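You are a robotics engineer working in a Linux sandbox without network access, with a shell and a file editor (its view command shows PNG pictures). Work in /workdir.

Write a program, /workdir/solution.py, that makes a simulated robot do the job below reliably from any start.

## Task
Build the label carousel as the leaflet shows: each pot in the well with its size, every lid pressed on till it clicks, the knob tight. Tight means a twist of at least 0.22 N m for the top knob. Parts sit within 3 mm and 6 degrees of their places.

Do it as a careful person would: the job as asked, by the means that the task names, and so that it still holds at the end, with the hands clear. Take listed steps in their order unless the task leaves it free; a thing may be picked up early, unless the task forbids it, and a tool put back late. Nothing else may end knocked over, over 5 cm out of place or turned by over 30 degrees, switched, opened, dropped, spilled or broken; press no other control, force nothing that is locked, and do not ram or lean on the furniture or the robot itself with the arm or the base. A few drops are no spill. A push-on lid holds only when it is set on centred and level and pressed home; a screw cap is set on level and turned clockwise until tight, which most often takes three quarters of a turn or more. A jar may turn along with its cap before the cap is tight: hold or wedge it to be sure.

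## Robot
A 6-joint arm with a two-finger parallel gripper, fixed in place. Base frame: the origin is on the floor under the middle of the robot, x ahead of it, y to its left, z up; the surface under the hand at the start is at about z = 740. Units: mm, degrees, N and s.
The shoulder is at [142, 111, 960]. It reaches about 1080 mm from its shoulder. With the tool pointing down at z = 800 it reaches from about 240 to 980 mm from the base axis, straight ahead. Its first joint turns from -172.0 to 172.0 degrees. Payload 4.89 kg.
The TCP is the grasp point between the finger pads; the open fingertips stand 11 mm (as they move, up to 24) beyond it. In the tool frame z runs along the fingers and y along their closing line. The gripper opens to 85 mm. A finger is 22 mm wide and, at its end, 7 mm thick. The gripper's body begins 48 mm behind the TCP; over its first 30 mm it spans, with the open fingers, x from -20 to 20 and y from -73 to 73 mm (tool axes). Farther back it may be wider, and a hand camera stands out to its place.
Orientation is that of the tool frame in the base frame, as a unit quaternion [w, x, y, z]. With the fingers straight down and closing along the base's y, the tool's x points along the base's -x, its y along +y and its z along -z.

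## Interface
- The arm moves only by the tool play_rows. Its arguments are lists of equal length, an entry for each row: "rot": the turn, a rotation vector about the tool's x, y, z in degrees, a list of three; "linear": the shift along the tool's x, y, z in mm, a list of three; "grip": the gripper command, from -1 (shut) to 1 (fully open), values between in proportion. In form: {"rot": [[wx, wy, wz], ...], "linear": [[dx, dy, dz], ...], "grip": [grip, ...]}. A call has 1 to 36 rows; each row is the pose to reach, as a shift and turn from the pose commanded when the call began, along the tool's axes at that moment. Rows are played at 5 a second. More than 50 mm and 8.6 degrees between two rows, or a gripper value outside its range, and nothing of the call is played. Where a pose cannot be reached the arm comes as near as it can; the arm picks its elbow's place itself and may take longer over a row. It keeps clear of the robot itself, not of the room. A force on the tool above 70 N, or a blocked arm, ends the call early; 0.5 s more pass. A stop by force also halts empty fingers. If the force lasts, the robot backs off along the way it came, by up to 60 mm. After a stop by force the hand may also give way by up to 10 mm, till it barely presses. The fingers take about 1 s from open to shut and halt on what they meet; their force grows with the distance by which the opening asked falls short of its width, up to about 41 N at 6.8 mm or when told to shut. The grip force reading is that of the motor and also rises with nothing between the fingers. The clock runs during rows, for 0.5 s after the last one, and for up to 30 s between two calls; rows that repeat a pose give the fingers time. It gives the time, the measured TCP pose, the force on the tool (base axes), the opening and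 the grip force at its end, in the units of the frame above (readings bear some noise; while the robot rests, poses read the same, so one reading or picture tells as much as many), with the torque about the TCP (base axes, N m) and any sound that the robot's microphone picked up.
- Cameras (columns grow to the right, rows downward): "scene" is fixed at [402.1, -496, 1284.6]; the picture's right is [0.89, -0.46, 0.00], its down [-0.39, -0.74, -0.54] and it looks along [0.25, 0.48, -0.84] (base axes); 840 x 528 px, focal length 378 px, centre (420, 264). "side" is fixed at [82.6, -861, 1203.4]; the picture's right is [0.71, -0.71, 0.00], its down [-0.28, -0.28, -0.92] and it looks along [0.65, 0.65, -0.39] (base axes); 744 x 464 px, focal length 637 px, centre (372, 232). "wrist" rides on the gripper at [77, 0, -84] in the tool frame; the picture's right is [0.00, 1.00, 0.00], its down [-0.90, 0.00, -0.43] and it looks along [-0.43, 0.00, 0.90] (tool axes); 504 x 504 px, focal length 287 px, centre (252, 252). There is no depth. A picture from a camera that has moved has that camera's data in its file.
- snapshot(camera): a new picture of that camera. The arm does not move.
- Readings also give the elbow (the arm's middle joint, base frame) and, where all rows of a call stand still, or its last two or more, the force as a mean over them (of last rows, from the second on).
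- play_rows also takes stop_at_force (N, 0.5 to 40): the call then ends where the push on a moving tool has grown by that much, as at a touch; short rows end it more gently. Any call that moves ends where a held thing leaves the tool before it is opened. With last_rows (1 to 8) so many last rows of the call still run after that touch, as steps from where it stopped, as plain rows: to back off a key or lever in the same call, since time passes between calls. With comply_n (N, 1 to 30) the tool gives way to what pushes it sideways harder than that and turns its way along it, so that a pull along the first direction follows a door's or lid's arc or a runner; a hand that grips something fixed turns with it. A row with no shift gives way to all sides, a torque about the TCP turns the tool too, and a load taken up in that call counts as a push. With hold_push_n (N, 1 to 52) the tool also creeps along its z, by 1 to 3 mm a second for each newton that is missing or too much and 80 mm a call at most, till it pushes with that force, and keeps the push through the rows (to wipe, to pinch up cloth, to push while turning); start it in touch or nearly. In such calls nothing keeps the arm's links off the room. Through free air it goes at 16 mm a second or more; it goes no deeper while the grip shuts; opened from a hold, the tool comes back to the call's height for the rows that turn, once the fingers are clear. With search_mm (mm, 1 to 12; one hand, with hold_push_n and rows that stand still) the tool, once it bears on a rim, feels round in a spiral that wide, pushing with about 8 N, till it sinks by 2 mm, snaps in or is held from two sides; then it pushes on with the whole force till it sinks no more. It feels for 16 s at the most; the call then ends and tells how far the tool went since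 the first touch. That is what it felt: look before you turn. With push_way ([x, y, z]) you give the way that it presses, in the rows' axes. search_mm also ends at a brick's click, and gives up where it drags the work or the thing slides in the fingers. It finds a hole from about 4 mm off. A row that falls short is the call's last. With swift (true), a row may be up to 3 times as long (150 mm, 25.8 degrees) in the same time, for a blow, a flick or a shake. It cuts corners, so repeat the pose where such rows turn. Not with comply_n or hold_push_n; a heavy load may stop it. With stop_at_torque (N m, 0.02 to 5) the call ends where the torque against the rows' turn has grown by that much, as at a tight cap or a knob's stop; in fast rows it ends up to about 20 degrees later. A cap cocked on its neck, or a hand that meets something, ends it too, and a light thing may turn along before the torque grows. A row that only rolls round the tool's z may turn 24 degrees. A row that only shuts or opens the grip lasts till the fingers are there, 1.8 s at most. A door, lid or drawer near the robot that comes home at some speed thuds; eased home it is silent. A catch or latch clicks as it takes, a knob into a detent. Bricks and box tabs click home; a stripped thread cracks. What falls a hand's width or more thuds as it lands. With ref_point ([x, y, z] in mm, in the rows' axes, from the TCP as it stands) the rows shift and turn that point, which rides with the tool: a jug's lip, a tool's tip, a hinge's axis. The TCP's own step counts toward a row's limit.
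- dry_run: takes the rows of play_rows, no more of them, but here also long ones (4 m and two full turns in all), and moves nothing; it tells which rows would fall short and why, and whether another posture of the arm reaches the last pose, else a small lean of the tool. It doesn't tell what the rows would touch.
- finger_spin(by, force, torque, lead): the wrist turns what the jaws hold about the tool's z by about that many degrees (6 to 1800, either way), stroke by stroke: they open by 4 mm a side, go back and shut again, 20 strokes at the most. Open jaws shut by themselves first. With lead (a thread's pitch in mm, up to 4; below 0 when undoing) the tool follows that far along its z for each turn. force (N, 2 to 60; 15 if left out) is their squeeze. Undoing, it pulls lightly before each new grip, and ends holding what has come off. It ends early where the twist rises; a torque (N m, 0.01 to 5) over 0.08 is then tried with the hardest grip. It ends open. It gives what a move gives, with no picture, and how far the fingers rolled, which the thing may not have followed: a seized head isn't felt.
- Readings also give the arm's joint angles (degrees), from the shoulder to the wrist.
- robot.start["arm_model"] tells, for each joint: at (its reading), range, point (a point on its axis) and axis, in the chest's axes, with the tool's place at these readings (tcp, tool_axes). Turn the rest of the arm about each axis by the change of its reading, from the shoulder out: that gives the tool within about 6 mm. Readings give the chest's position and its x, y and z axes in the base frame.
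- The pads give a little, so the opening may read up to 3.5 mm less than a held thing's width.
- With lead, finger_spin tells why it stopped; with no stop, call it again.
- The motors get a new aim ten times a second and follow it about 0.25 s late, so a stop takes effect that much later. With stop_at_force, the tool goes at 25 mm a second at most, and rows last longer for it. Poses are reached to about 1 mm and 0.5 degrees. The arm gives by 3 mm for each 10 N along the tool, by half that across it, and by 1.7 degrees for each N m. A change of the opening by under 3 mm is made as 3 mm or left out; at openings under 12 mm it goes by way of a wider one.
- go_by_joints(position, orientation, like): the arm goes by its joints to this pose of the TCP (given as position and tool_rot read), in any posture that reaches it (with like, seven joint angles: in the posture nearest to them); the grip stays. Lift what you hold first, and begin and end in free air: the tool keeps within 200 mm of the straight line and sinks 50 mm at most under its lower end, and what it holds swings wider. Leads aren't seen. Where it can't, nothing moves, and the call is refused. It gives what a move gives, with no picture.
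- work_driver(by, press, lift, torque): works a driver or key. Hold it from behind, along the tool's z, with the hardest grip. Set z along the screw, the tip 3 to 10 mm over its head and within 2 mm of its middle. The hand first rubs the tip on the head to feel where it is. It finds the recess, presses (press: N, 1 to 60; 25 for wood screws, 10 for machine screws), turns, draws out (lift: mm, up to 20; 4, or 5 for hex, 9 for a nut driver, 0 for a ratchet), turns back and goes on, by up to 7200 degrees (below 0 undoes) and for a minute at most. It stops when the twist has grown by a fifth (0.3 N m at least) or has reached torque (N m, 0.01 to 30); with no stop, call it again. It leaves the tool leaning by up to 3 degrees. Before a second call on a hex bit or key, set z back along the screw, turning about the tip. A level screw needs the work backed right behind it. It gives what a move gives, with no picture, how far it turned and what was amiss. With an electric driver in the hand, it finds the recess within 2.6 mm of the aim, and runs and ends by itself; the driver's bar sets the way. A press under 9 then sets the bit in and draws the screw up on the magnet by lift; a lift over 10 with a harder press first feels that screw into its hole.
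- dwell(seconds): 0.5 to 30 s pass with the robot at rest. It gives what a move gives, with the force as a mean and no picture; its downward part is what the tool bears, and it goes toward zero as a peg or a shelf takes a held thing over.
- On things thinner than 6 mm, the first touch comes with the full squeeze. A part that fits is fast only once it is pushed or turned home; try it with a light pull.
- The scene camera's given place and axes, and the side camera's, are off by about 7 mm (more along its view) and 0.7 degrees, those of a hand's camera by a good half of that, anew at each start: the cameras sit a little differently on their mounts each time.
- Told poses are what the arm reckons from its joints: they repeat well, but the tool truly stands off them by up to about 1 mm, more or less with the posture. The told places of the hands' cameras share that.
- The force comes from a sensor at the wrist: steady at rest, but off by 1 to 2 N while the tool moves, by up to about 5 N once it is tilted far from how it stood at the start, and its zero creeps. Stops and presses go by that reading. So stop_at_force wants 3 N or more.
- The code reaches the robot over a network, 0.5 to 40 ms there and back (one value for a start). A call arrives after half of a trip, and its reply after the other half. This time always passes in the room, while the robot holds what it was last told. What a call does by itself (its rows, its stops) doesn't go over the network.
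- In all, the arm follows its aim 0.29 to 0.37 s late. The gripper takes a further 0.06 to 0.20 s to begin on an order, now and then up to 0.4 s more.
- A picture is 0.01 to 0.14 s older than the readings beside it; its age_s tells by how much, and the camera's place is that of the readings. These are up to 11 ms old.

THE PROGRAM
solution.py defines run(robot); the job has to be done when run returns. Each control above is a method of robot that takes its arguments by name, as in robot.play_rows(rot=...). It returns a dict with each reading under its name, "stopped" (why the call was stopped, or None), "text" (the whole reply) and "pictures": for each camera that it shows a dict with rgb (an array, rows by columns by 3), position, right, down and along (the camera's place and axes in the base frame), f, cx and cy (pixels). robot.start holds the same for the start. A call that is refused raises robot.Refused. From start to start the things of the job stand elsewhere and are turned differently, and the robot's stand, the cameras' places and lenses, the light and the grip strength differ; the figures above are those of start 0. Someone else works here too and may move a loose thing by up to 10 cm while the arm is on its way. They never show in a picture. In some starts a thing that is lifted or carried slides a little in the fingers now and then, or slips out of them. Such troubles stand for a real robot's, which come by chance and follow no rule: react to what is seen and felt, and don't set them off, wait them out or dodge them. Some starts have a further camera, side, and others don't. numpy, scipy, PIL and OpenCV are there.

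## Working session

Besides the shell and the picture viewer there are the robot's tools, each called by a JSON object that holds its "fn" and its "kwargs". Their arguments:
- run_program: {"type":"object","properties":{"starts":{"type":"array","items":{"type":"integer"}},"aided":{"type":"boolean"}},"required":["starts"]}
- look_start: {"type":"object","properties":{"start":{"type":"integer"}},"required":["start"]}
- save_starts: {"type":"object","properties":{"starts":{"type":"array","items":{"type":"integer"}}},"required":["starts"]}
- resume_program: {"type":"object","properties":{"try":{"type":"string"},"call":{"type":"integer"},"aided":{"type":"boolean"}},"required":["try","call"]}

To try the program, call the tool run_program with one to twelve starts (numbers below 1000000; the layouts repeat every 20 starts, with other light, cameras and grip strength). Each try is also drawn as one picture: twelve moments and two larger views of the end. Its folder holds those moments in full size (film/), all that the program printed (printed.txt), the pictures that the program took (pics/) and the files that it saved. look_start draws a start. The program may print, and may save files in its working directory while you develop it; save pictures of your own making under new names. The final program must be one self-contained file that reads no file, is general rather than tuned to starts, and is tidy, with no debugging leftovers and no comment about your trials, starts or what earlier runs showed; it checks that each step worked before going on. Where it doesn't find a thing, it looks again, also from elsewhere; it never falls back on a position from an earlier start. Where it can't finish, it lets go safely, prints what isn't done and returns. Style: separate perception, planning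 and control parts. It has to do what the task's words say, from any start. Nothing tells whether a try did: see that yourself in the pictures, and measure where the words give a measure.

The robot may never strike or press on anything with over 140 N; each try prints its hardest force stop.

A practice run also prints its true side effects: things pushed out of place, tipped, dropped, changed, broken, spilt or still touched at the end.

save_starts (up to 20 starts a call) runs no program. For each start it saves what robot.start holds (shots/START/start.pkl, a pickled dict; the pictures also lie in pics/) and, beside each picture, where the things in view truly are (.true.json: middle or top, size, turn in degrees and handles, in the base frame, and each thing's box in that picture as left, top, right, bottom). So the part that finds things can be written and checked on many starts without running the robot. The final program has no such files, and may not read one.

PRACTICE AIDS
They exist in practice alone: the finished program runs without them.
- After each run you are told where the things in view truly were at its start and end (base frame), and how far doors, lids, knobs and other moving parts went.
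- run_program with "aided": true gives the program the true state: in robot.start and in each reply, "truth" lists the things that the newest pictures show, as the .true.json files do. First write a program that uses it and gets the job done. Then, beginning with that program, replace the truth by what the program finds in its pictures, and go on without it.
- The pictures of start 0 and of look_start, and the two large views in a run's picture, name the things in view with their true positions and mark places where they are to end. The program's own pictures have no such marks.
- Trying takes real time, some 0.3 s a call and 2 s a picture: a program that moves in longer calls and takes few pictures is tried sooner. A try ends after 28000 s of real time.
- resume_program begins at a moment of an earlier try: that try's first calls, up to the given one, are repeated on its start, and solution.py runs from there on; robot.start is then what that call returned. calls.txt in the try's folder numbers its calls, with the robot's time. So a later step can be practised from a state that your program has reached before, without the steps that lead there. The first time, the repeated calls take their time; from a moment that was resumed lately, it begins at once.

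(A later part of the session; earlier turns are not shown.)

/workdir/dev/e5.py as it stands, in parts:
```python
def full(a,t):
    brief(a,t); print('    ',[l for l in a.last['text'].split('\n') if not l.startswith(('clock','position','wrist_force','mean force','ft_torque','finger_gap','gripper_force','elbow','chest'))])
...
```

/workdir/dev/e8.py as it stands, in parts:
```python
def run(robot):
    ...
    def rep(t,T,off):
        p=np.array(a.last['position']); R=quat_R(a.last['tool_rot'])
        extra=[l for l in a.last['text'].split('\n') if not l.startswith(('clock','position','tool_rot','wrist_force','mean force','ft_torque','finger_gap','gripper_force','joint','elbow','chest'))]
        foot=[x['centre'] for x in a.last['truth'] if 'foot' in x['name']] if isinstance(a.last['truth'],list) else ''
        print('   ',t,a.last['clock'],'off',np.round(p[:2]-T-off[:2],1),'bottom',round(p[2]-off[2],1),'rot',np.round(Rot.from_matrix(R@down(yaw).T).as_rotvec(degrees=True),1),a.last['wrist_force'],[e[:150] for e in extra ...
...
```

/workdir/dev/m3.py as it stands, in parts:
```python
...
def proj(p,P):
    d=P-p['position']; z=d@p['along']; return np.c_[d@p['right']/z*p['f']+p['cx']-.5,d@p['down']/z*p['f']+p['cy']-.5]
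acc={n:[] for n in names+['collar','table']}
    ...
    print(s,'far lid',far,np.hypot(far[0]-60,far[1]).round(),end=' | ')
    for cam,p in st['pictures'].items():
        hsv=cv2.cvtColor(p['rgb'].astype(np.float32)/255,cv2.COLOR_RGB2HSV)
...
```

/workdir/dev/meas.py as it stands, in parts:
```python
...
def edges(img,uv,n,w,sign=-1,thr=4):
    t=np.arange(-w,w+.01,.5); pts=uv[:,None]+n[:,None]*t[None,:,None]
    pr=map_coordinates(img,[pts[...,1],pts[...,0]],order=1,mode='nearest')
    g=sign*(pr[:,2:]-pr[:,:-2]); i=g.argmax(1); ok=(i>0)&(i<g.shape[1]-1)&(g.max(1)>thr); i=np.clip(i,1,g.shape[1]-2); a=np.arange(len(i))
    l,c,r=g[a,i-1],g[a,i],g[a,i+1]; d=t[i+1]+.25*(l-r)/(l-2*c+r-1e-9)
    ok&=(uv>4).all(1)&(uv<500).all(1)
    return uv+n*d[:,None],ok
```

View /workdir/tmp/a.png

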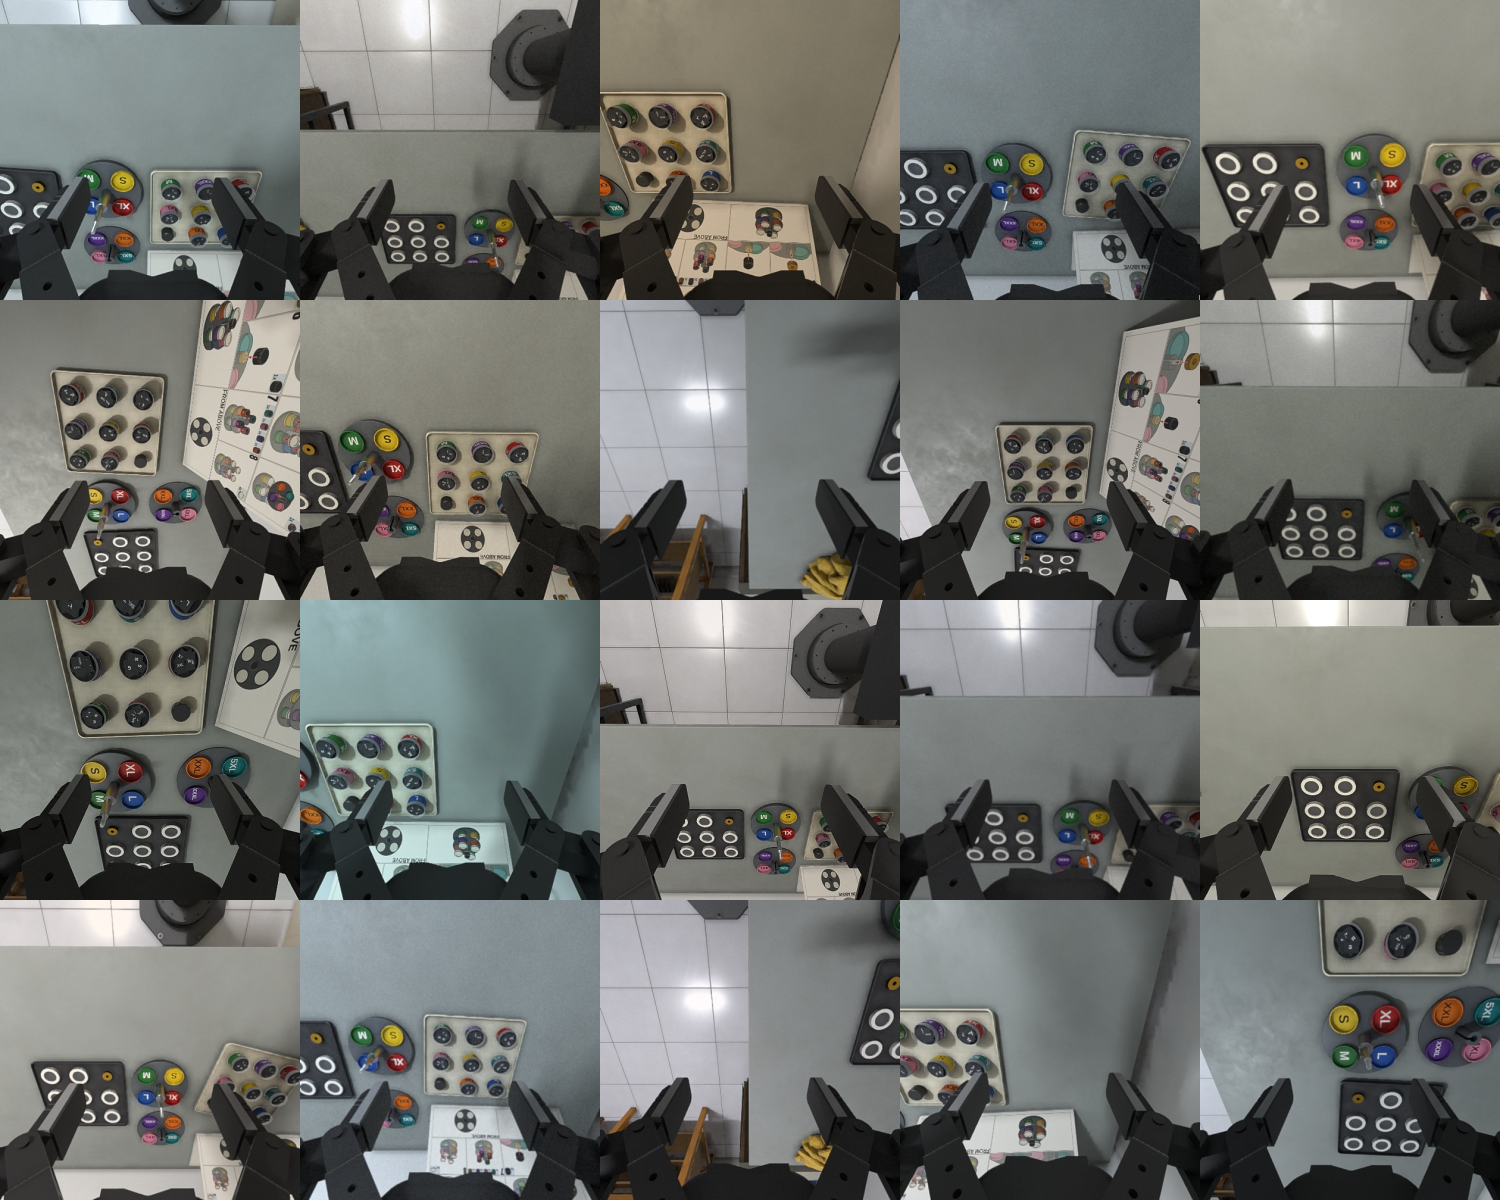

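```bash
mkdir -p /workdir/src; cd /workdir/src; cat > a_head.py <<'E'
"""Builds the label carousel in the order of its leaflet.

Lengths are in mm, angles in degrees, forces in N. The pose of a part is the array
[x, y, z, turn, tilt about x, tilt about y] of the middle of its underside, in the base frame.

    PERCEPTION  finds the parts in pictures by fitting their outlines
    PLANNING    chooses views, grasps and routes
    CONTROL     moves the arm and feels
    THE JOB     takes the leaflet's steps and checks each of them
"""
from collections import namedtuple
from dataclasses import dataclass

import cv2
import numpy as np
from scipy.optimize import least_squares
from scipy.spatial.transform import Rotation

# ======================================================================================
# THE KIT AND THE HAND
# ======================================================================================

TABLE_Z = 740.0
TRAY_FLOOR = 4.0

# Wells counter-clockwise; a pot's band has the colour of the well with its size.
LOWER_WELLS = ("blue", "red", "yellow", "green")
UPPER_WELLS = ("pink", "teal", "orange", "purple")
# colour: hue, half width of its range of hues, saturation
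COLOURS = {"red": (2, 14, 0.76), "orange": (24, 11, 0.85), "yellow": (48, 12, 0.85), "green": (128, 26, 0.55),
           "teal": (182, 20, 0.70), "blue": (221, 18, 0.73), "purple": (268, 24, 0.56), "pink": (340, 18, 0.42),
           "brass": (41, 14, 0.72)}

PLATE_RADIUS, WELL_CIRCLE, WELL_RADIUS, WELL_DEPTH = 85.0, 56.0, 27.2, 8.0
FOOT_PLATE, TIER_PLATE = 14.0, 4.0
# Heights on the post, from the underside of the foot.
TIER_SEAT, COLLAR_SEAT, KNOB_SEAT, STUD_TOP = 65.5, 109.5, 118.0, 128.0
LID_SEAT = 29.0
THREAD_PITCH = 1.25

# radius: where the fingers take it; grip_height: of the fingertips over its underside;
# slack: of the open fingers on each side; squeeze: opening asked below its width
Kind = namedtuple("Kind", "name radius height grip_height slack squeeze")
POT = Kind("pot", 23.0, 36.0, 16.0, 7.0, 6.0)
LID = Kind("lid", 26.5, 10.0, 2.2, 5.0, 6.5)
TIER = Kind("tier", 13.5, 44.0, 18.0, 9.0, 12.0)
COLLAR = Kind("collar", 13.5, 9.0, 2.2, 7.0, 6.5)
KNOB = Kind("knob", 17.2, 23.0, 5.0, 7.0, 8.0)

HAND_CAMERA = np.array([77.0, 0.0, -84.0])
FULL_OPENING = 85.0
UP = np.array([0.0, 0.0, 1.0])


def unit(angle):
    """The level unit vector(s) at an azimuth."""
    a = np.radians(angle)
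    return np.stack([np.cos(a), np.sin(a), np.zeros_like(a)], axis=-1)


def azimuth(vector):
    return float(np.degrees(np.arctan2(vector[1], vector[0])))


def wrap(angle, period=360.0):
    return (angle + period / 2) % period - period / 2


def level_distance(a, b):
    return float(np.hypot(a[0] - b[0], a[1] - b[1]))


def turn_by(vector):
    """The rotation matrix of a rotation vector."""
    return cv2.Rodrigues(np.radians(np.asarray(vector, float)))[0]


def turn_vector(matrix):
    return Rotation.from_matrix(matrix).as_rotvec(degrees=True)


def pose_at(point, turn=0.0):
    return np.array([*point[:3], turn, 0.0, 0.0], float)


def axes_of(pose):
    return turn_by([pose[4], pose[5], 0]) @ turn_by([0, 0, pose[3]])


def pose_from(point, axes):
    swing = np.cross(UP, axes[:, 2])
    sine = np.linalg.norm(swing)
    tilt = swing * np.degrees(np.arctan2(sine, axes[2, 2])) / max(sine, 1e-9)
    return np.array([*point, azimuth(turn_by(-tilt) @ axes[:, 0]), tilt[0], tilt[1]])


def tilt_of(pose):
    return float(np.hypot(pose[4], pose[5]))


def well_offset(index):
    """The middle of a well in the axes of its plate."""
    return WELL_CIRCLE * unit(45.0 + 90.0 * index)


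def fingertip_depth(opening):
    """How far the fingertips stand beyond the TCP; they swing on links."""
    return 11.2 + 0.93 * (np.sqrt(57.15 ** 2 - (opening / 2 - 5.0) ** 2) - 43.1)


E
cat > b_perception.py <<'E'
# ======================================================================================
# PERCEPTION
# ======================================================================================

ALL_ROUND, NEAR_SIDE, FAR_SIDE = 0, 1, -1
FAINTEST_EDGE = 0.07

# An upright cylinder that hides what lies behind it and is in the fingers' way.
Solid = namedtuple("Solid", "x y radius bottom top")
Sighting = namedtuple("Sighting", "pose support")
Match = namedtuple("Match", "index pixels normals expected")


class Outline:
    """Points on the level circles that a part shows as edges.

    Across each edge one channel of the picture falls: outward (fall=1) or inward (fall=-1).
    """

    def __init__(self, *rings):
        self.points, self.outward, self.fall, self.side, self.channel = (
            np.concatenate(column) for column in zip(*rings))

    @staticmethod
    def ring(radius, height, channel, fall=1, side=ALL_ROUND, centre=(0.0, 0.0, 0.0), count=48):
        outward = unit((np.arange(count) + 0.5) * 360.0 / count)
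        return (np.asarray(centre) + radius * outward + height * UP, outward,
                np.full(count, fall), np.full(count, side), np.full(count, channel, dtype="U8"))


def pot_outline(colour, in_well=False):
    rings = [Outline.ring(23.1, 26.6, colour, -1, NEAR_SIDE, count=64),
             Outline.ring(22.3, 36.0, "light", -1, NEAR_SIDE)]
    if not in_well:
        rings.append(Outline.ring(23.1, 4.3, colour, 1, NEAR_SIDE, count=64))
    return Outline(*rings)


def lid_rings(centre=(0.0, 0.0, 0.0)):
    return [Outline.ring(26.4, 8.5, "light", 1, FAR_SIDE, centre, 64),
            Outline.ring(18.0, 10.0, "light", -1, ALL_ROUND, centre)]


def well_rings(colours, plate):
    return [Outline.ring(WELL_RADIUS, plate + WELL_DEPTH, colour, centre=well_offset(index))
            for index, colour in enumerate(colours)]


def disc_outline(plate):
    return Outline(Outline.ring(PLATE_RADIUS, plate - 2.0, "light", -1, count=40))


LID_OUTLINE = Outline(*lid_rings())
COLLAR_OUTLINE = Outline(Outline.ring(13.5, 9.0, "brass"), Outline.ring(4.5, 9.0, "brass", -1, NEAR_SIDE, count=20))
KNOB_OUTLINE = Outline(Outline.ring(17.0, 21.0, "light", -1, FAR_SIDE, count=64),
                       Outline.ring(17.0, 2.0, "light", -1, NEAR_SIDE, count=64))
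FOOT_OUTLINE = Outline(*well_rings(LOWER_WELLS, FOOT_PLATE))
TIER_OUTLINE = Outline(*well_rings(UPPER_WELLS, TIER_PLATE))


class Lens:
    """What the program learns of a camera: its colour cast and how it truly sits on its mount."""

    def __init__(self):
        self.gains = None
        self.mount = np.zeros(6)


def neutral_gains(rgb):
    """Gains that make the greater part of a picture (table, walls) a middle grey."""
    pixels = rgb[::4, ::4].reshape(-1, 3).astype(np.float32) + 1.0
    brightness = pixels.mean(axis=1, keepdims=True)
    lit = brightness[:, 0] >= np.percentile(brightness, 35)
    return 0.5 / (np.median(pixels[lit] / brightness[lit], axis=0) * np.median(brightness[lit]))


class Picture:
    def __init__(self, data, lens, tool=None):
        """tool: (position, axes, opening) of the hand, for a picture of the hand camera."""
        self.raw, self.lens, self.tool = data["rgb"], lens, tool
        self.told_eye = np.array(data["position"], float)
        self.told_axes = Rotation.from_matrix(np.array([data["right"], data["down"], data["along"]]).T).as_matrix()
        self.focal, self.centre = float(data["f"]), np.array([data["cx"], data["cy"]]) - 0.5
        self.size = np.array(self.raw.shape[1::-1])
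        self._images = {}

    def camera(self):
        mount = self.lens.mount
        return self.told_eye + self.told_axes @ mount[:3], self.told_axes @ turn_by(mount[3:])

    def project(self, points):
        eye, axes = self.camera()
        local = (points - eye.astype(points.dtype)) @ axes.astype(points.dtype)
        return local[..., :2] / np.maximum(local[..., 2:], 1.0) * self.focal + self.centre.astype(points.dtype)

    def on_level(self, pixels, z):
        """Where the rays of these pixels meet a level plane."""
        eye, axes = self.camera()
        rays = np.column_stack([(pixels - self.centre) / self.focal, np.ones(len(pixels))]) @ axes.T
        return eye + rays * (z - eye[2]) / np.minimum(rays[:, 2:], -1e-3)

    def image(self, name):
        """A channel: "light", "ambient", "hsv", "free" or the amount of one of the COLOURS."""
        if name not in self._images:
            self._images[name] = self._make_image(name)
        return self._images[name]

    def _make_image(self, name):
        if name == "free":
            return self._free_of_hand()
        if name == "ambient":
            return cv2.GaussianBlur(self.image("hsv")[..., 2], (0, 0), 2.5) + 0.1
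        if name in COLOURS:
            hue, saturation, value = cv2.split(self.image("hsv"))
            middle, width, _ = COLOURS[name]
            return saturation * value * np.clip(2.0 - 1.3 * np.abs(wrap(hue - middle)) / width, 0.0, 1.0)
        gains = neutral_gains(self.raw) if self.lens.gains is None else self.lens.gains
        rgb = cv2.GaussianBlur(self.raw.astype(np.float32), (0, 0), 0.6) * gains.astype(np.float32)
        return rgb.mean(axis=2) if name == "light" else cv2.cvtColor(rgb, cv2.COLOR_RGB2HSV)

    def _free_of_hand(self):
        free = np.ones(self.raw.shape[:2], np.uint8)
        if self.tool is not None:
            position, axes, opening = self.tool
            half, tip = opening / 2, fingertip_depth(opening)
            pad = [(x, y, z) for x in (-12.0, 12.0) for y, z in
                   ((half - 0.5, tip + 1), (half + 8.5, tip + 1), (half - 0.5, tip - 40), (half + 17, tip - 36))]
            links = [(x, y, z) for x in (-20.0, 20.0) for y, z in
                     ((half + 3, tip - 40), (half + 30, tip - 36), (5.0, -68.0), (75.0, -68.0))]
            palm = [(x, y, z) for x in (-30.0, 33.0) for y in (0.0, 45.0) for z in (-66.0, -80.0)]
            for corners in (pad, links, palm):
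                for side in (1, -1):
                    pixels = self.project(position + (np.array(corners) * [1, side, 1]) @ axes.T)
                    cv2.fillConvexPoly(free, cv2.convexHull(np.round(pixels).astype(np.int32)), 0)
        free[:3] = free[-3:] = free[:, :3] = free[:, -3:] = 0
        return free

    def sample(self, name, pixels, interpolation=cv2.INTER_LINEAR):
        """Values of a channel at a table (rows x columns x 2) of pixel positions."""
        return cv2.remap(self.image(name), pixels.astype(np.float32), None, interpolation)

    def is_free(self, pixels):
        return self.sample("free", pixels, cv2.INTER_NEAREST) > 0


def hidden(points, eye, solids):
    """Which points lie behind one of the solids, seen from an eye above them."""
    result = np.zeros(points.shape[:-1], bool)
    ray = eye - points
    run = np.maximum(ray[..., 0] ** 2 + ray[..., 1] ** 2, 1e-9)
    for solid in solids:
        first = np.maximum((solid.bottom - points[..., 2]) / ray[..., 2], 0.0)
        last = (solid.top - points[..., 2]) / ray[..., 2]
        dx, dy = solid.x - points[..., 0], solid.y - points[..., 1]
        nearest = np.clip((dx * ray[..., 0] + dy * ray[..., 1]) / run, first, last)
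        miss = np.hypot(nearest * ray[..., 0] - dx, nearest * ray[..., 1] - dy)
        result |= (last > first) & (miss < solid.radius + 1.0)
    return result


def facing(outline, points, outward, eye):
    """Which points of an outline lie on the side of the part on which they show."""
    ray = eye - points
    return (outline.side == ALL_ROUND) | (outline.side * np.sum(ray * outward, axis=-1) > 0)


def contrast_scores(picture, outline, places, turn=0.0, solids=(), stride=1):
    """For the upright part at each place, how well the picture shows its edges: 1 at best."""
    eye, _ = picture.camera()
    axes = turn_by([0, 0, turn])
    total, seen, wanted = np.zeros((3, len(places)))
    places = places.astype(np.float32)[:, None]
    step = np.linalg.norm(places - eye, axis=-1, keepdims=True).astype(np.float32) * (2.0 / picture.focal)
    for name in np.unique(outline.channel):
        index = np.flatnonzero(outline.channel == name)[::stride]
        outward = (outline.outward[index] @ axes.T).astype(np.float32)
        points = places + (outline.points[index] @ axes.T).astype(np.float32)
        across = step * (outward * outline.fall[index, None].astype(np.float32))
        high, low = picture.project(points - across), picture.project(points + across)
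        towards = np.sum((eye.astype(np.float32) - points) * outward, axis=-1)
        shown = (outline.side[index] == ALL_ROUND) | (outline.side[index] * towards > 0)
        shown &= ~hidden(points, eye, solids)
        usable = shown & picture.is_free(low)
        contrast = (picture.sample(name, high) - picture.sample(name, low)) / (picture.sample("ambient", high) + 1e-3)
        total += np.sum(np.clip(contrast / 0.2, -1.0, 1.0) * usable, axis=1)
        seen += usable.sum(axis=1)
        wanted += shown.sum(axis=1)
    return total / np.maximum(np.maximum(seen, 0.7 * wanted), 0.2 * len(outline.points) / stride)


def likely_places(picture, outline, z, count, near=None, within=400.0, apart=15.0):
    """The places on a level at which the picture best shows the upright part."""
    height = outline.points[:, 2].mean()
    columns, rows = np.meshgrid(np.arange(0, picture.size[0], 2.5), np.arange(0, picture.size[1], 2.5))
    places = picture.on_level(np.column_stack([columns.ravel(), rows.ravel()]), z + height) - height * UP
    centre = picture.camera()[0] if near is None else near
    places = places[np.hypot(*(places - centre[:3])[:, :2].T) < within]
    if len(places) == 0:
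        return []
    chunks = np.array_split(places, len(places) // 20000 + 1)
    rough = np.concatenate([contrast_scores(picture, outline, chunk, stride=5) for chunk in chunks])
    places = places[np.argsort(-rough)[:2500]]
    scores = contrast_scores(picture, outline, places)
    found = []
    while len(found) < count and scores.max() > 0.25:
        found.append(places[np.argmax(scores)])
        scores[np.hypot(*(places - found[-1])[:, :2].T) < apart] = -1.0
    return found


def match_edges(picture, outline, pose, reach, solids):
    """Looks for each visible point's edge along its normal, up to reach pixels away."""
    eye, _ = picture.camera()
    axes = axes_of(pose)
    points, outward = pose[:3] + outline.points @ axes.T, outline.outward @ axes.T
    pixels = picture.project(points)
    along = picture.project(points + 0.1 * np.cross(axes[:, 2], outward)) - pixels
    normals = along[:, ::-1] * [1, -1] / np.maximum(np.linalg.norm(along, axis=1, keepdims=True), 1e-9)
    outside = np.sum(normals * (picture.project(points + 0.1 * outward) - pixels), axis=1)
    normals *= (np.sign(outside) * outline.fall)[:, None]
    shown = facing(outline, points, outward, eye) & ~hidden(points, eye, solids)
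    usable = shown & picture.is_free(pixels[:, None] + normals[:, None] * [[-2.0], [2.0]]).all(axis=1)

    offsets = np.arange(-reach - 1.5, reach + 1.51, 0.5)
    lines = pixels[:, None] + normals[:, None] * offsets[:, None]
    profiles = np.zeros(lines.shape[:2])
    for name in np.unique(outline.channel):
        profiles[outline.channel == name] = picture.sample(name, lines[outline.channel == name])
    drop = (profiles[:, :-4] - profiles[:, 4:]) / (picture.sample("ambient", pixels[:, None]) + 1e-3)
    before, here, after, offsets = drop[:, :-2], drop[:, 1:-1], drop[:, 2:], offsets[3:-3]
    peaks = (here >= before) & (here > after) & (here > FAINTEST_EDGE) & picture.is_free(lines[:, 3:-3])
    merit = peaks * np.minimum(here, 0.5) / (1.0 + (offsets / reach) ** 2)
    index = np.flatnonzero(usable & peaks.any(axis=1))
    best = merit[index].argmax(axis=1)
    before, here, after = before[index, best], here[index, best], after[index, best]
    shift = offsets[best] + 0.25 * (before - after) / (before - 2 * here + after)
    expected = max(usable.sum(), 0.5 * shown.sum(), 0.12 * len(shown))
    return Match(index, pixels[index] + normals[index] * shift[:, None], normals[index], expected)


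def edge_errors(picture, outline, pose, match):
    pixels = picture.project(pose[:3] + outline.points[match.index] @ axes_of(pose).T)
    return np.sum((pixels - match.pixels) * match.normals, axis=1)


def fit(pictures, outline, pose, spread, solids=(), reaches=(5, 3, 2), mount_spread=np.zeros(6)):
    """Fits a pose to the edges in the pictures.

    spread tells how far each number of the pose may be off (0: it is known). With mount_spread the
    camera's mount is fitted as well. The support is the share of the outline that was found.
    """
    lens = pictures[0].lens
    start, spread = np.r_[pose, lens.mount], np.r_[spread, mount_spread]
    free = spread > 0

    def unpack(steps):
        values = start.copy()
        values[free] += steps * spread[free]
        lens.mount = values[6:]
        return values[:6]

    def errors(steps, matches):
        trial = unpack(steps)
        return np.concatenate([edge_errors(p, outline, trial, m) for p, m in zip(pictures, matches)])

    def robust_errors(steps, matches, scale):
        e = errors(steps, matches)
        return np.r_[np.sign(e) * scale * np.sqrt(np.log1p((e / scale) ** 2)), steps]

    steps = np.zeros(free.sum())
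    for reach in reaches:
        matches = [match_edges(p, outline, unpack(steps), reach, solids) for p in pictures]
        steps = least_squares(robust_errors, steps, args=(matches, 0.3 * reach), method="lm", max_nfev=150,
                              xtol=1e-4, ftol=1e-4).x
    support = np.sum(np.abs(errors(steps, matches)) < 1.2) / sum(m.expected for m in matches)
    return Sighting(unpack(steps), float(support))


def band_colour(picture, pose):
    """The name of the colour of a pot's band, or None where too little of it shows."""
    eye, _ = picture.camera()
    axes = axes_of(pose)
    outward = unit(np.arange(0.0, 360.0, 6.0)) @ axes.T
    points = pose[:3] + POT.radius * outward + np.arange(10.0, 25.0, 2.0)[:, None, None] * axes[:, 2]
    ray = eye - points
    pixels = picture.project(points)
    shown = np.sum(ray * outward, axis=-1) > 0.12 * np.linalg.norm(ray, axis=-1)
    hsv = picture.sample("hsv", pixels, cv2.INTER_NEAREST)[shown & picture.is_free(pixels)]
    hsv = hsv[(hsv[:, 1] > 0.25) & (hsv[:, 2] > 0.08)]
    if len(hsv) < 20:
        return None
    middle = azimuth(unit(hsv[:, 0]).sum(axis=0))
    hue, saturation = middle + np.median(wrap(hsv[:, 0] - middle)), np.percentile(hsv[:, 1], 65)

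    def difference(name):
        return np.hypot(wrap(hue - COLOURS[name][0]) / COLOURS[name][1], (saturation - COLOURS[name][2]) / 0.25)
    return min(LOWER_WELLS + UPPER_WELLS, key=difference)


def find_upright(picture, outline, z, count, near=None, within=400.0):
    """Sightings of a round part that stands on a level, the best first."""
    sightings = [fit([picture], outline, pose_at(place), (5, 5, 2, 0, 0, 0), reaches=(3, 2))
                 for place in likely_places(picture, outline, z, count, near, within)]
    return sorted(sightings, key=lambda s: -s.support)


def find_plate(picture, outline, plate, z, near=None, within=400.0, blockers=lambda pose: ()):
    """The best sighting of the foot or the tier: its disc gives the place, its wells the turn."""
    best, best_score = None, 0.3
    shifts = 4.0 * np.array([(x, y, 0) for x in range(-2, 3) for y in range(-2, 3)])
    for place in likely_places(picture, disc_outline(plate), z, 6, near, within, apart=25.0):
        for turn in np.arange(0.0, 360.0, 5.0):
            scores = contrast_scores(picture, outline, place + shifts, turn, blockers(pose_at(place, turn)), 2)
            if scores.max() > best_score:
                best, best_score = pose_at(place + shifts[scores.argmax()], wrap(turn)), scores.max()
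    if best is None:
        return None
    return fit([picture], outline, best, (8, 8, 4, 5, 0, 0), blockers(best), reaches=(6, 4, 2, 2))


E
cd ../dev; cat > off.py <<'E'
import pickle,json,glob,time,sys
exec(open('/workdir/src/a_head.py').read()+open('/workdir/src/b_perception.py').read())
np.set_printoptions(precision=2,suppress=True,linewidth=200)
def qR(q): return Rotation.from_quat([q[1],q[2],q[3],q[0]]).as_matrix()
def load(f,lens,cam='wrist'):
    r=pickle.load(open(f,'rb'))
    return Picture(r['pictures'][cam],lens,(np.array(r['position']),qR(r['tool_rot']),r['finger_gap']) if cam=='wrist' else None)
def draw(pic,items,S=2,crop=None,mask=False):
    im=cv2.resize(pic.raw,None,fx=S,fy=S,interpolation=cv2.INTER_CUBIC).copy()
    if mask:
        m=cv2.resize(pic.image('free'),None,fx=S,fy=S,interpolation=cv2.INTER_NEAREST)==0; im[m,0]=np.clip(im[m,0].astype(int)+50,0,255)
    for it in items:
        o,pose=it[:2]; sol=it[2] if len(it)>2 else ()
        m=match_edges(pic,o,pose,2,sol); ax=axes_of(pose); P=pose[:3]+o.points@ax.T; px=pic.project(P)
        sh=facing(o,P,o.outward@ax.T,pic.camera()[0])&~hidden(P,pic.camera()[0],sol); good=np.zeros(len(P),bool); good[m.index[np.abs(edge_errors(pic,o,pose,m))<1.2]]=True
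        for p,g in zip(px[sh],good[sh]): cv2.circle(im,tuple(np.round(((p+.5)*S-.5)*16).astype(int).tolist()),16,(0,255,0) if g else (255,0,255),-1,cv2.LINE_AA,4)
    if crop: im=im[crop[1]*S:crop[3]*S,crop[0]*S:crop[2]*S]
    return im
def sheet(ims,cols,out='/workdir/tmp/a.png',labels=None):
    H=max(i.shape[0] for i in ims);W=max(i.shape[1] for i in ims)
    ims=[cv2.copyMakeBorder(i,0,H-i.shape[0],0,W-i.shape[1],0) for i in ims]
    for i,l in zip(ims,labels or []): cv2.putText(i,str(l),(4,14),0,.5,(255,255,0),1)
    while len(ims)%cols: ims.append(ims[0]*0)
    cv2.imwrite(out,np.vstack([np.hstack(ims[i:i+cols]) for i in range(0,len(ims),cols)])[...,::-1])
E
cat > t1.py <<'E'
exec(open('off.py').read())
for s in range(20):
    T=json.load(open(f'../shots/{s}/pics/000_scene.true.json'))['things']; out=[]
    for cam in ('scene','side','wrist'):
        t=time.time(); p=load(f'../shots/{s}/start.pkl',Lens(),cam)
        r=find_plate(p,FOOT_OUTLINE,14,740,near=np.zeros(3),within=1000)
        out.append('None' if r is None else f"{r.pose[:2]-T[0]['centre'][:2]} {wrap(r.pose[3]-T[0]['yaw']-90):.0f} s{r.support:.2f} {time.time()-t:.1f}s")
    print(s,' | '.join(out))
E
python3 t1.py
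```

```text
0 [-3.37  0.52] -89 s0.88 0.4s | [-0.36 -1.95] -90 s0.77 0.3s | [-5.49 -0.57] -90 s0.72 0.3s
1 [0.99 1.41] -91 s0.98 0.4s | [ 7.83 -6.74] -91 s0.71 0.3s | [-0.82  3.27] -90 s0.67 0.3s
2 [ 0.36 -4.46] -89 s0.77 0.4s | [-6.17 -5.66] -89 s0.76 0.3s | None
3 [6.26 0.34] -90 s0.84 0.4s | [ -8.66 -18.7 ] -90 s0.68 0.3s | [-1.1   3.55] -90 s0.74 0.3s
4 [-4.19 -8.36] -90 s0.70 0.3s | [-3.4   1.32] -90 s0.75 0.3s | [-1.43 -2.25] -90 s0.79 0.3s
5 [-3.77  1.37] -90 s0.97 0.4s | [-2.96  0.82] -90 s0.65 0.3s | [-3.54 -1.7 ] -90 s0.90 0.3s
6 [1.   0.31] -91 s0.95 0.3s | [10.46  5.66] -90 s0.70 0.3s | [-1.48 -2.92] -90 s0.82 0.3s
7 [-3.04 -3.71] -89 s0.98 0.4s | [15.12 -3.28] -89 s0.76 0.3s | None
8 [ 0.87 10.37] -91 s0.93 0.3s | [ 6.6  -9.99] -90 s0.78 0.3s | [-3.61  0.62] -90 s0.91 0.3s
9 [-2.1  -7.47] -90 s0.92 0.4s | [ 8.02 -0.91] -90 s0.76 0.3s | [-8.04 -1.96] -90 s0.66 0.3s
10 [-9.2  -4.79] -90 s0.80 0.3s | [ 1.92 -6.1 ] -90 s0.77 0.3s | [-4.81  1.17] -91 s0.88 0.3s
11 [  4.24 -12.3 ] -90 s0.95 0.3s | [-0.78 -2.48] -90 s0.74 0.3s | None
12 [-2.01 -5.91] -91 s0.91 0.4s | [ 0.59 -6.36] -90 s0.77 0.3s | [-2.75  1.54] -90 s0.70 0.3s
13 [1.33 3.97] -90 s0.96 0.4s | [-4.97  0.21] -90 s0.72 0.4s | [-1.18  0.81] -90 s0.67 0.4s
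14 [-1.25 15.48] -91 s0.75 0.4s | [-2.51 -9.71] -90 s0.62 0.4s | [-7.82  5.42] -90 s0.62 0.3s
15 [-2.5   2.43] -90 s0.93 0.4s | [ 6.13 -5.81] -91 s0.66 0.4s | [-3.99 -4.05] -90 s0.83 0.4s
16 [  6.01 -14.24] -90 s0.90 0.4s | [ -3.45 -11.08] -90 s0.69 0.3s | [0.37 0.49] -90 s0.85 0.3s
17 [ 3.09 -5.93] -89 s0.98 0.4s | [-0.44  5.66] -90 s0.70 0.4s | None
18 [-6.73 -3.  ] -90 s0.90 0.4s | [-3.05 -5.04] -90 s0.78 0.4s | None
19 [1.24 2.66] -90 s0.89 0.4s | [ 7.15 -0.09] -90 s0.74 0.4s | [0.78 1.72] -90 s0.94 0.3s
```

```bash
cd /workdir; ls; cat src/a_head.py
```

```text
dev
pics
runs
shots
solution.py
src
start0
tmp
"""Builds the label carousel in the order of its leaflet.

Lengths are in mm, angles in degrees, forces in N. The pose of a part is the array
[x, y, z, turn, tilt about x, tilt about y] of the middle of its underside, in the base frame.

    PERCEPTION  finds the parts in pictures by fitting their outlines
    PLANNING    chooses views, grasps and routes
    CONTROL     moves the arm and feels
    THE JOB     takes the leaflet's steps and checks each of them
"""
from collections import namedtuple
from dataclasses import dataclass

import cv2
import numpy as np
from scipy.optimize import least_squares
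from scipy.spatial.transform import Rotation

# ======================================================================================
# THE KIT AND THE HAND
# ======================================================================================

TABLE_Z = 740.0
TRAY_FLOOR = 4.0

# Wells counter-clockwise; a pot's band has the colour of the well with its size.
LOWER_WELLS = ("blue", "red", "yellow", "green")
UPPER_WELLS = ("pink", "teal", "orange", "purple")
# colour: hue, half width of its range of hues, saturation
COLOURS = {"red": (2, 14, 0.76), "orange": (24, 11, 0.85), "yellow": (48, 12, 0.85), "green": (128, 26, 0.55),
           "teal": (182, 20, 0.70), "blue": (221, 18, 0.73), "purple": (268, 24, 0.56), "pink": (340, 18, 0.42),
           "brass": (41, 14, 0.72)}

PLATE_RADIUS, WELL_CIRCLE, WELL_RADIUS, WELL_DEPTH = 85.0, 56.0, 27.2, 8.0
FOOT_PLATE, TIER_PLATE = 14.0, 4.0
# Heights on the post, from the underside of the foot.
TIER_SEAT, COLLAR_SEAT, KNOB_SEAT, STUD_TOP = 65.5, 109.5, 118.0, 128.0
LID_SEAT = 29.0
THREAD_PITCH = 1.25

# radius: where the fingers take it; grip_height: of the fingertips over its underside;
# slack: of the open fingers on each side; squeeze: opening asked below its width
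Kind = namedtuple("Kind", "name radius height grip_height slack squeeze")
POT = Kind("pot", 23.0, 36.0, 16.0, 7.0, 6.0)
LID = Kind("lid", 26.5, 10.0, 2.2, 5.0, 6.5)
TIER = Kind("tier", 13.5, 44.0, 18.0, 9.0, 12.0)
COLLAR = Kind("collar", 13.5, 9.0, 2.2, 7.0, 6.5)
KNOB = Kind("knob", 17.2, 23.0, 5.0, 7.0, 8.0)

HAND_CAMERA = np.array([77.0, 0.0, -84.0])
FULL_OPENING = 85.0
UP = np.array([0.0, 0.0, 1.0])


def unit(angle):
    """The level unit vector(s) at an azimuth."""
    a = np.radians(angle)
    return np.stack([np.cos(a), np.sin(a), np.zeros_like(a)], axis=-1)


def azimuth(vector):
    return float(np.degrees(np.arctan2(vector[1], vector[0])))


def wrap(angle, period=360.0):
    return (angle + period / 2) % period - period / 2


def level_distance(a, b):
    return float(np.hypot(a[0] - b[0], a[1] - b[1]))


def turn_by(vector):
    """The rotation matrix of a rotation vector."""
    return cv2.Rodrigues(np.radians(np.asarray(vector, float)))[0]


def turn_vector(matrix):
    return Rotation.from_matrix(matrix).as_rotvec(degrees=True)


def pose_at(point, turn=0.0):
    return np.array([*point[:3], turn, 0.0, 0.0], float)


def axes_of(pose):
    return turn_by([pose[4], pose[5], 0]) @ turn_by([0, 0, pose[3]])


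def pose_from(point, axes):
    swing = np.cross(UP, axes[:, 2])
    sine = np.linalg.norm(swing)
    tilt = swing * np.degrees(np.arctan2(sine, axes[2, 2])) / max(sine, 1e-9)
    return np.array([*point, azimuth(turn_by(-tilt) @ axes[:, 0]), tilt[0], tilt[1]])


def tilt_of(pose):
    return float(np.hypot(pose[4], pose[5]))


def well_offset(index):
    """The middle of a well in the axes of its plate."""
    return WELL_CIRCLE * unit(45.0 + 90.0 * index)


def fingertip_depth(opening):
    """How far the fingertips stand beyond the TCP; they swing on links."""
    return 11.2 + 0.93 * (np.sqrt(57.15 ** 2 - (opening / 2 - 5.0) ** 2) - 43.1)
```

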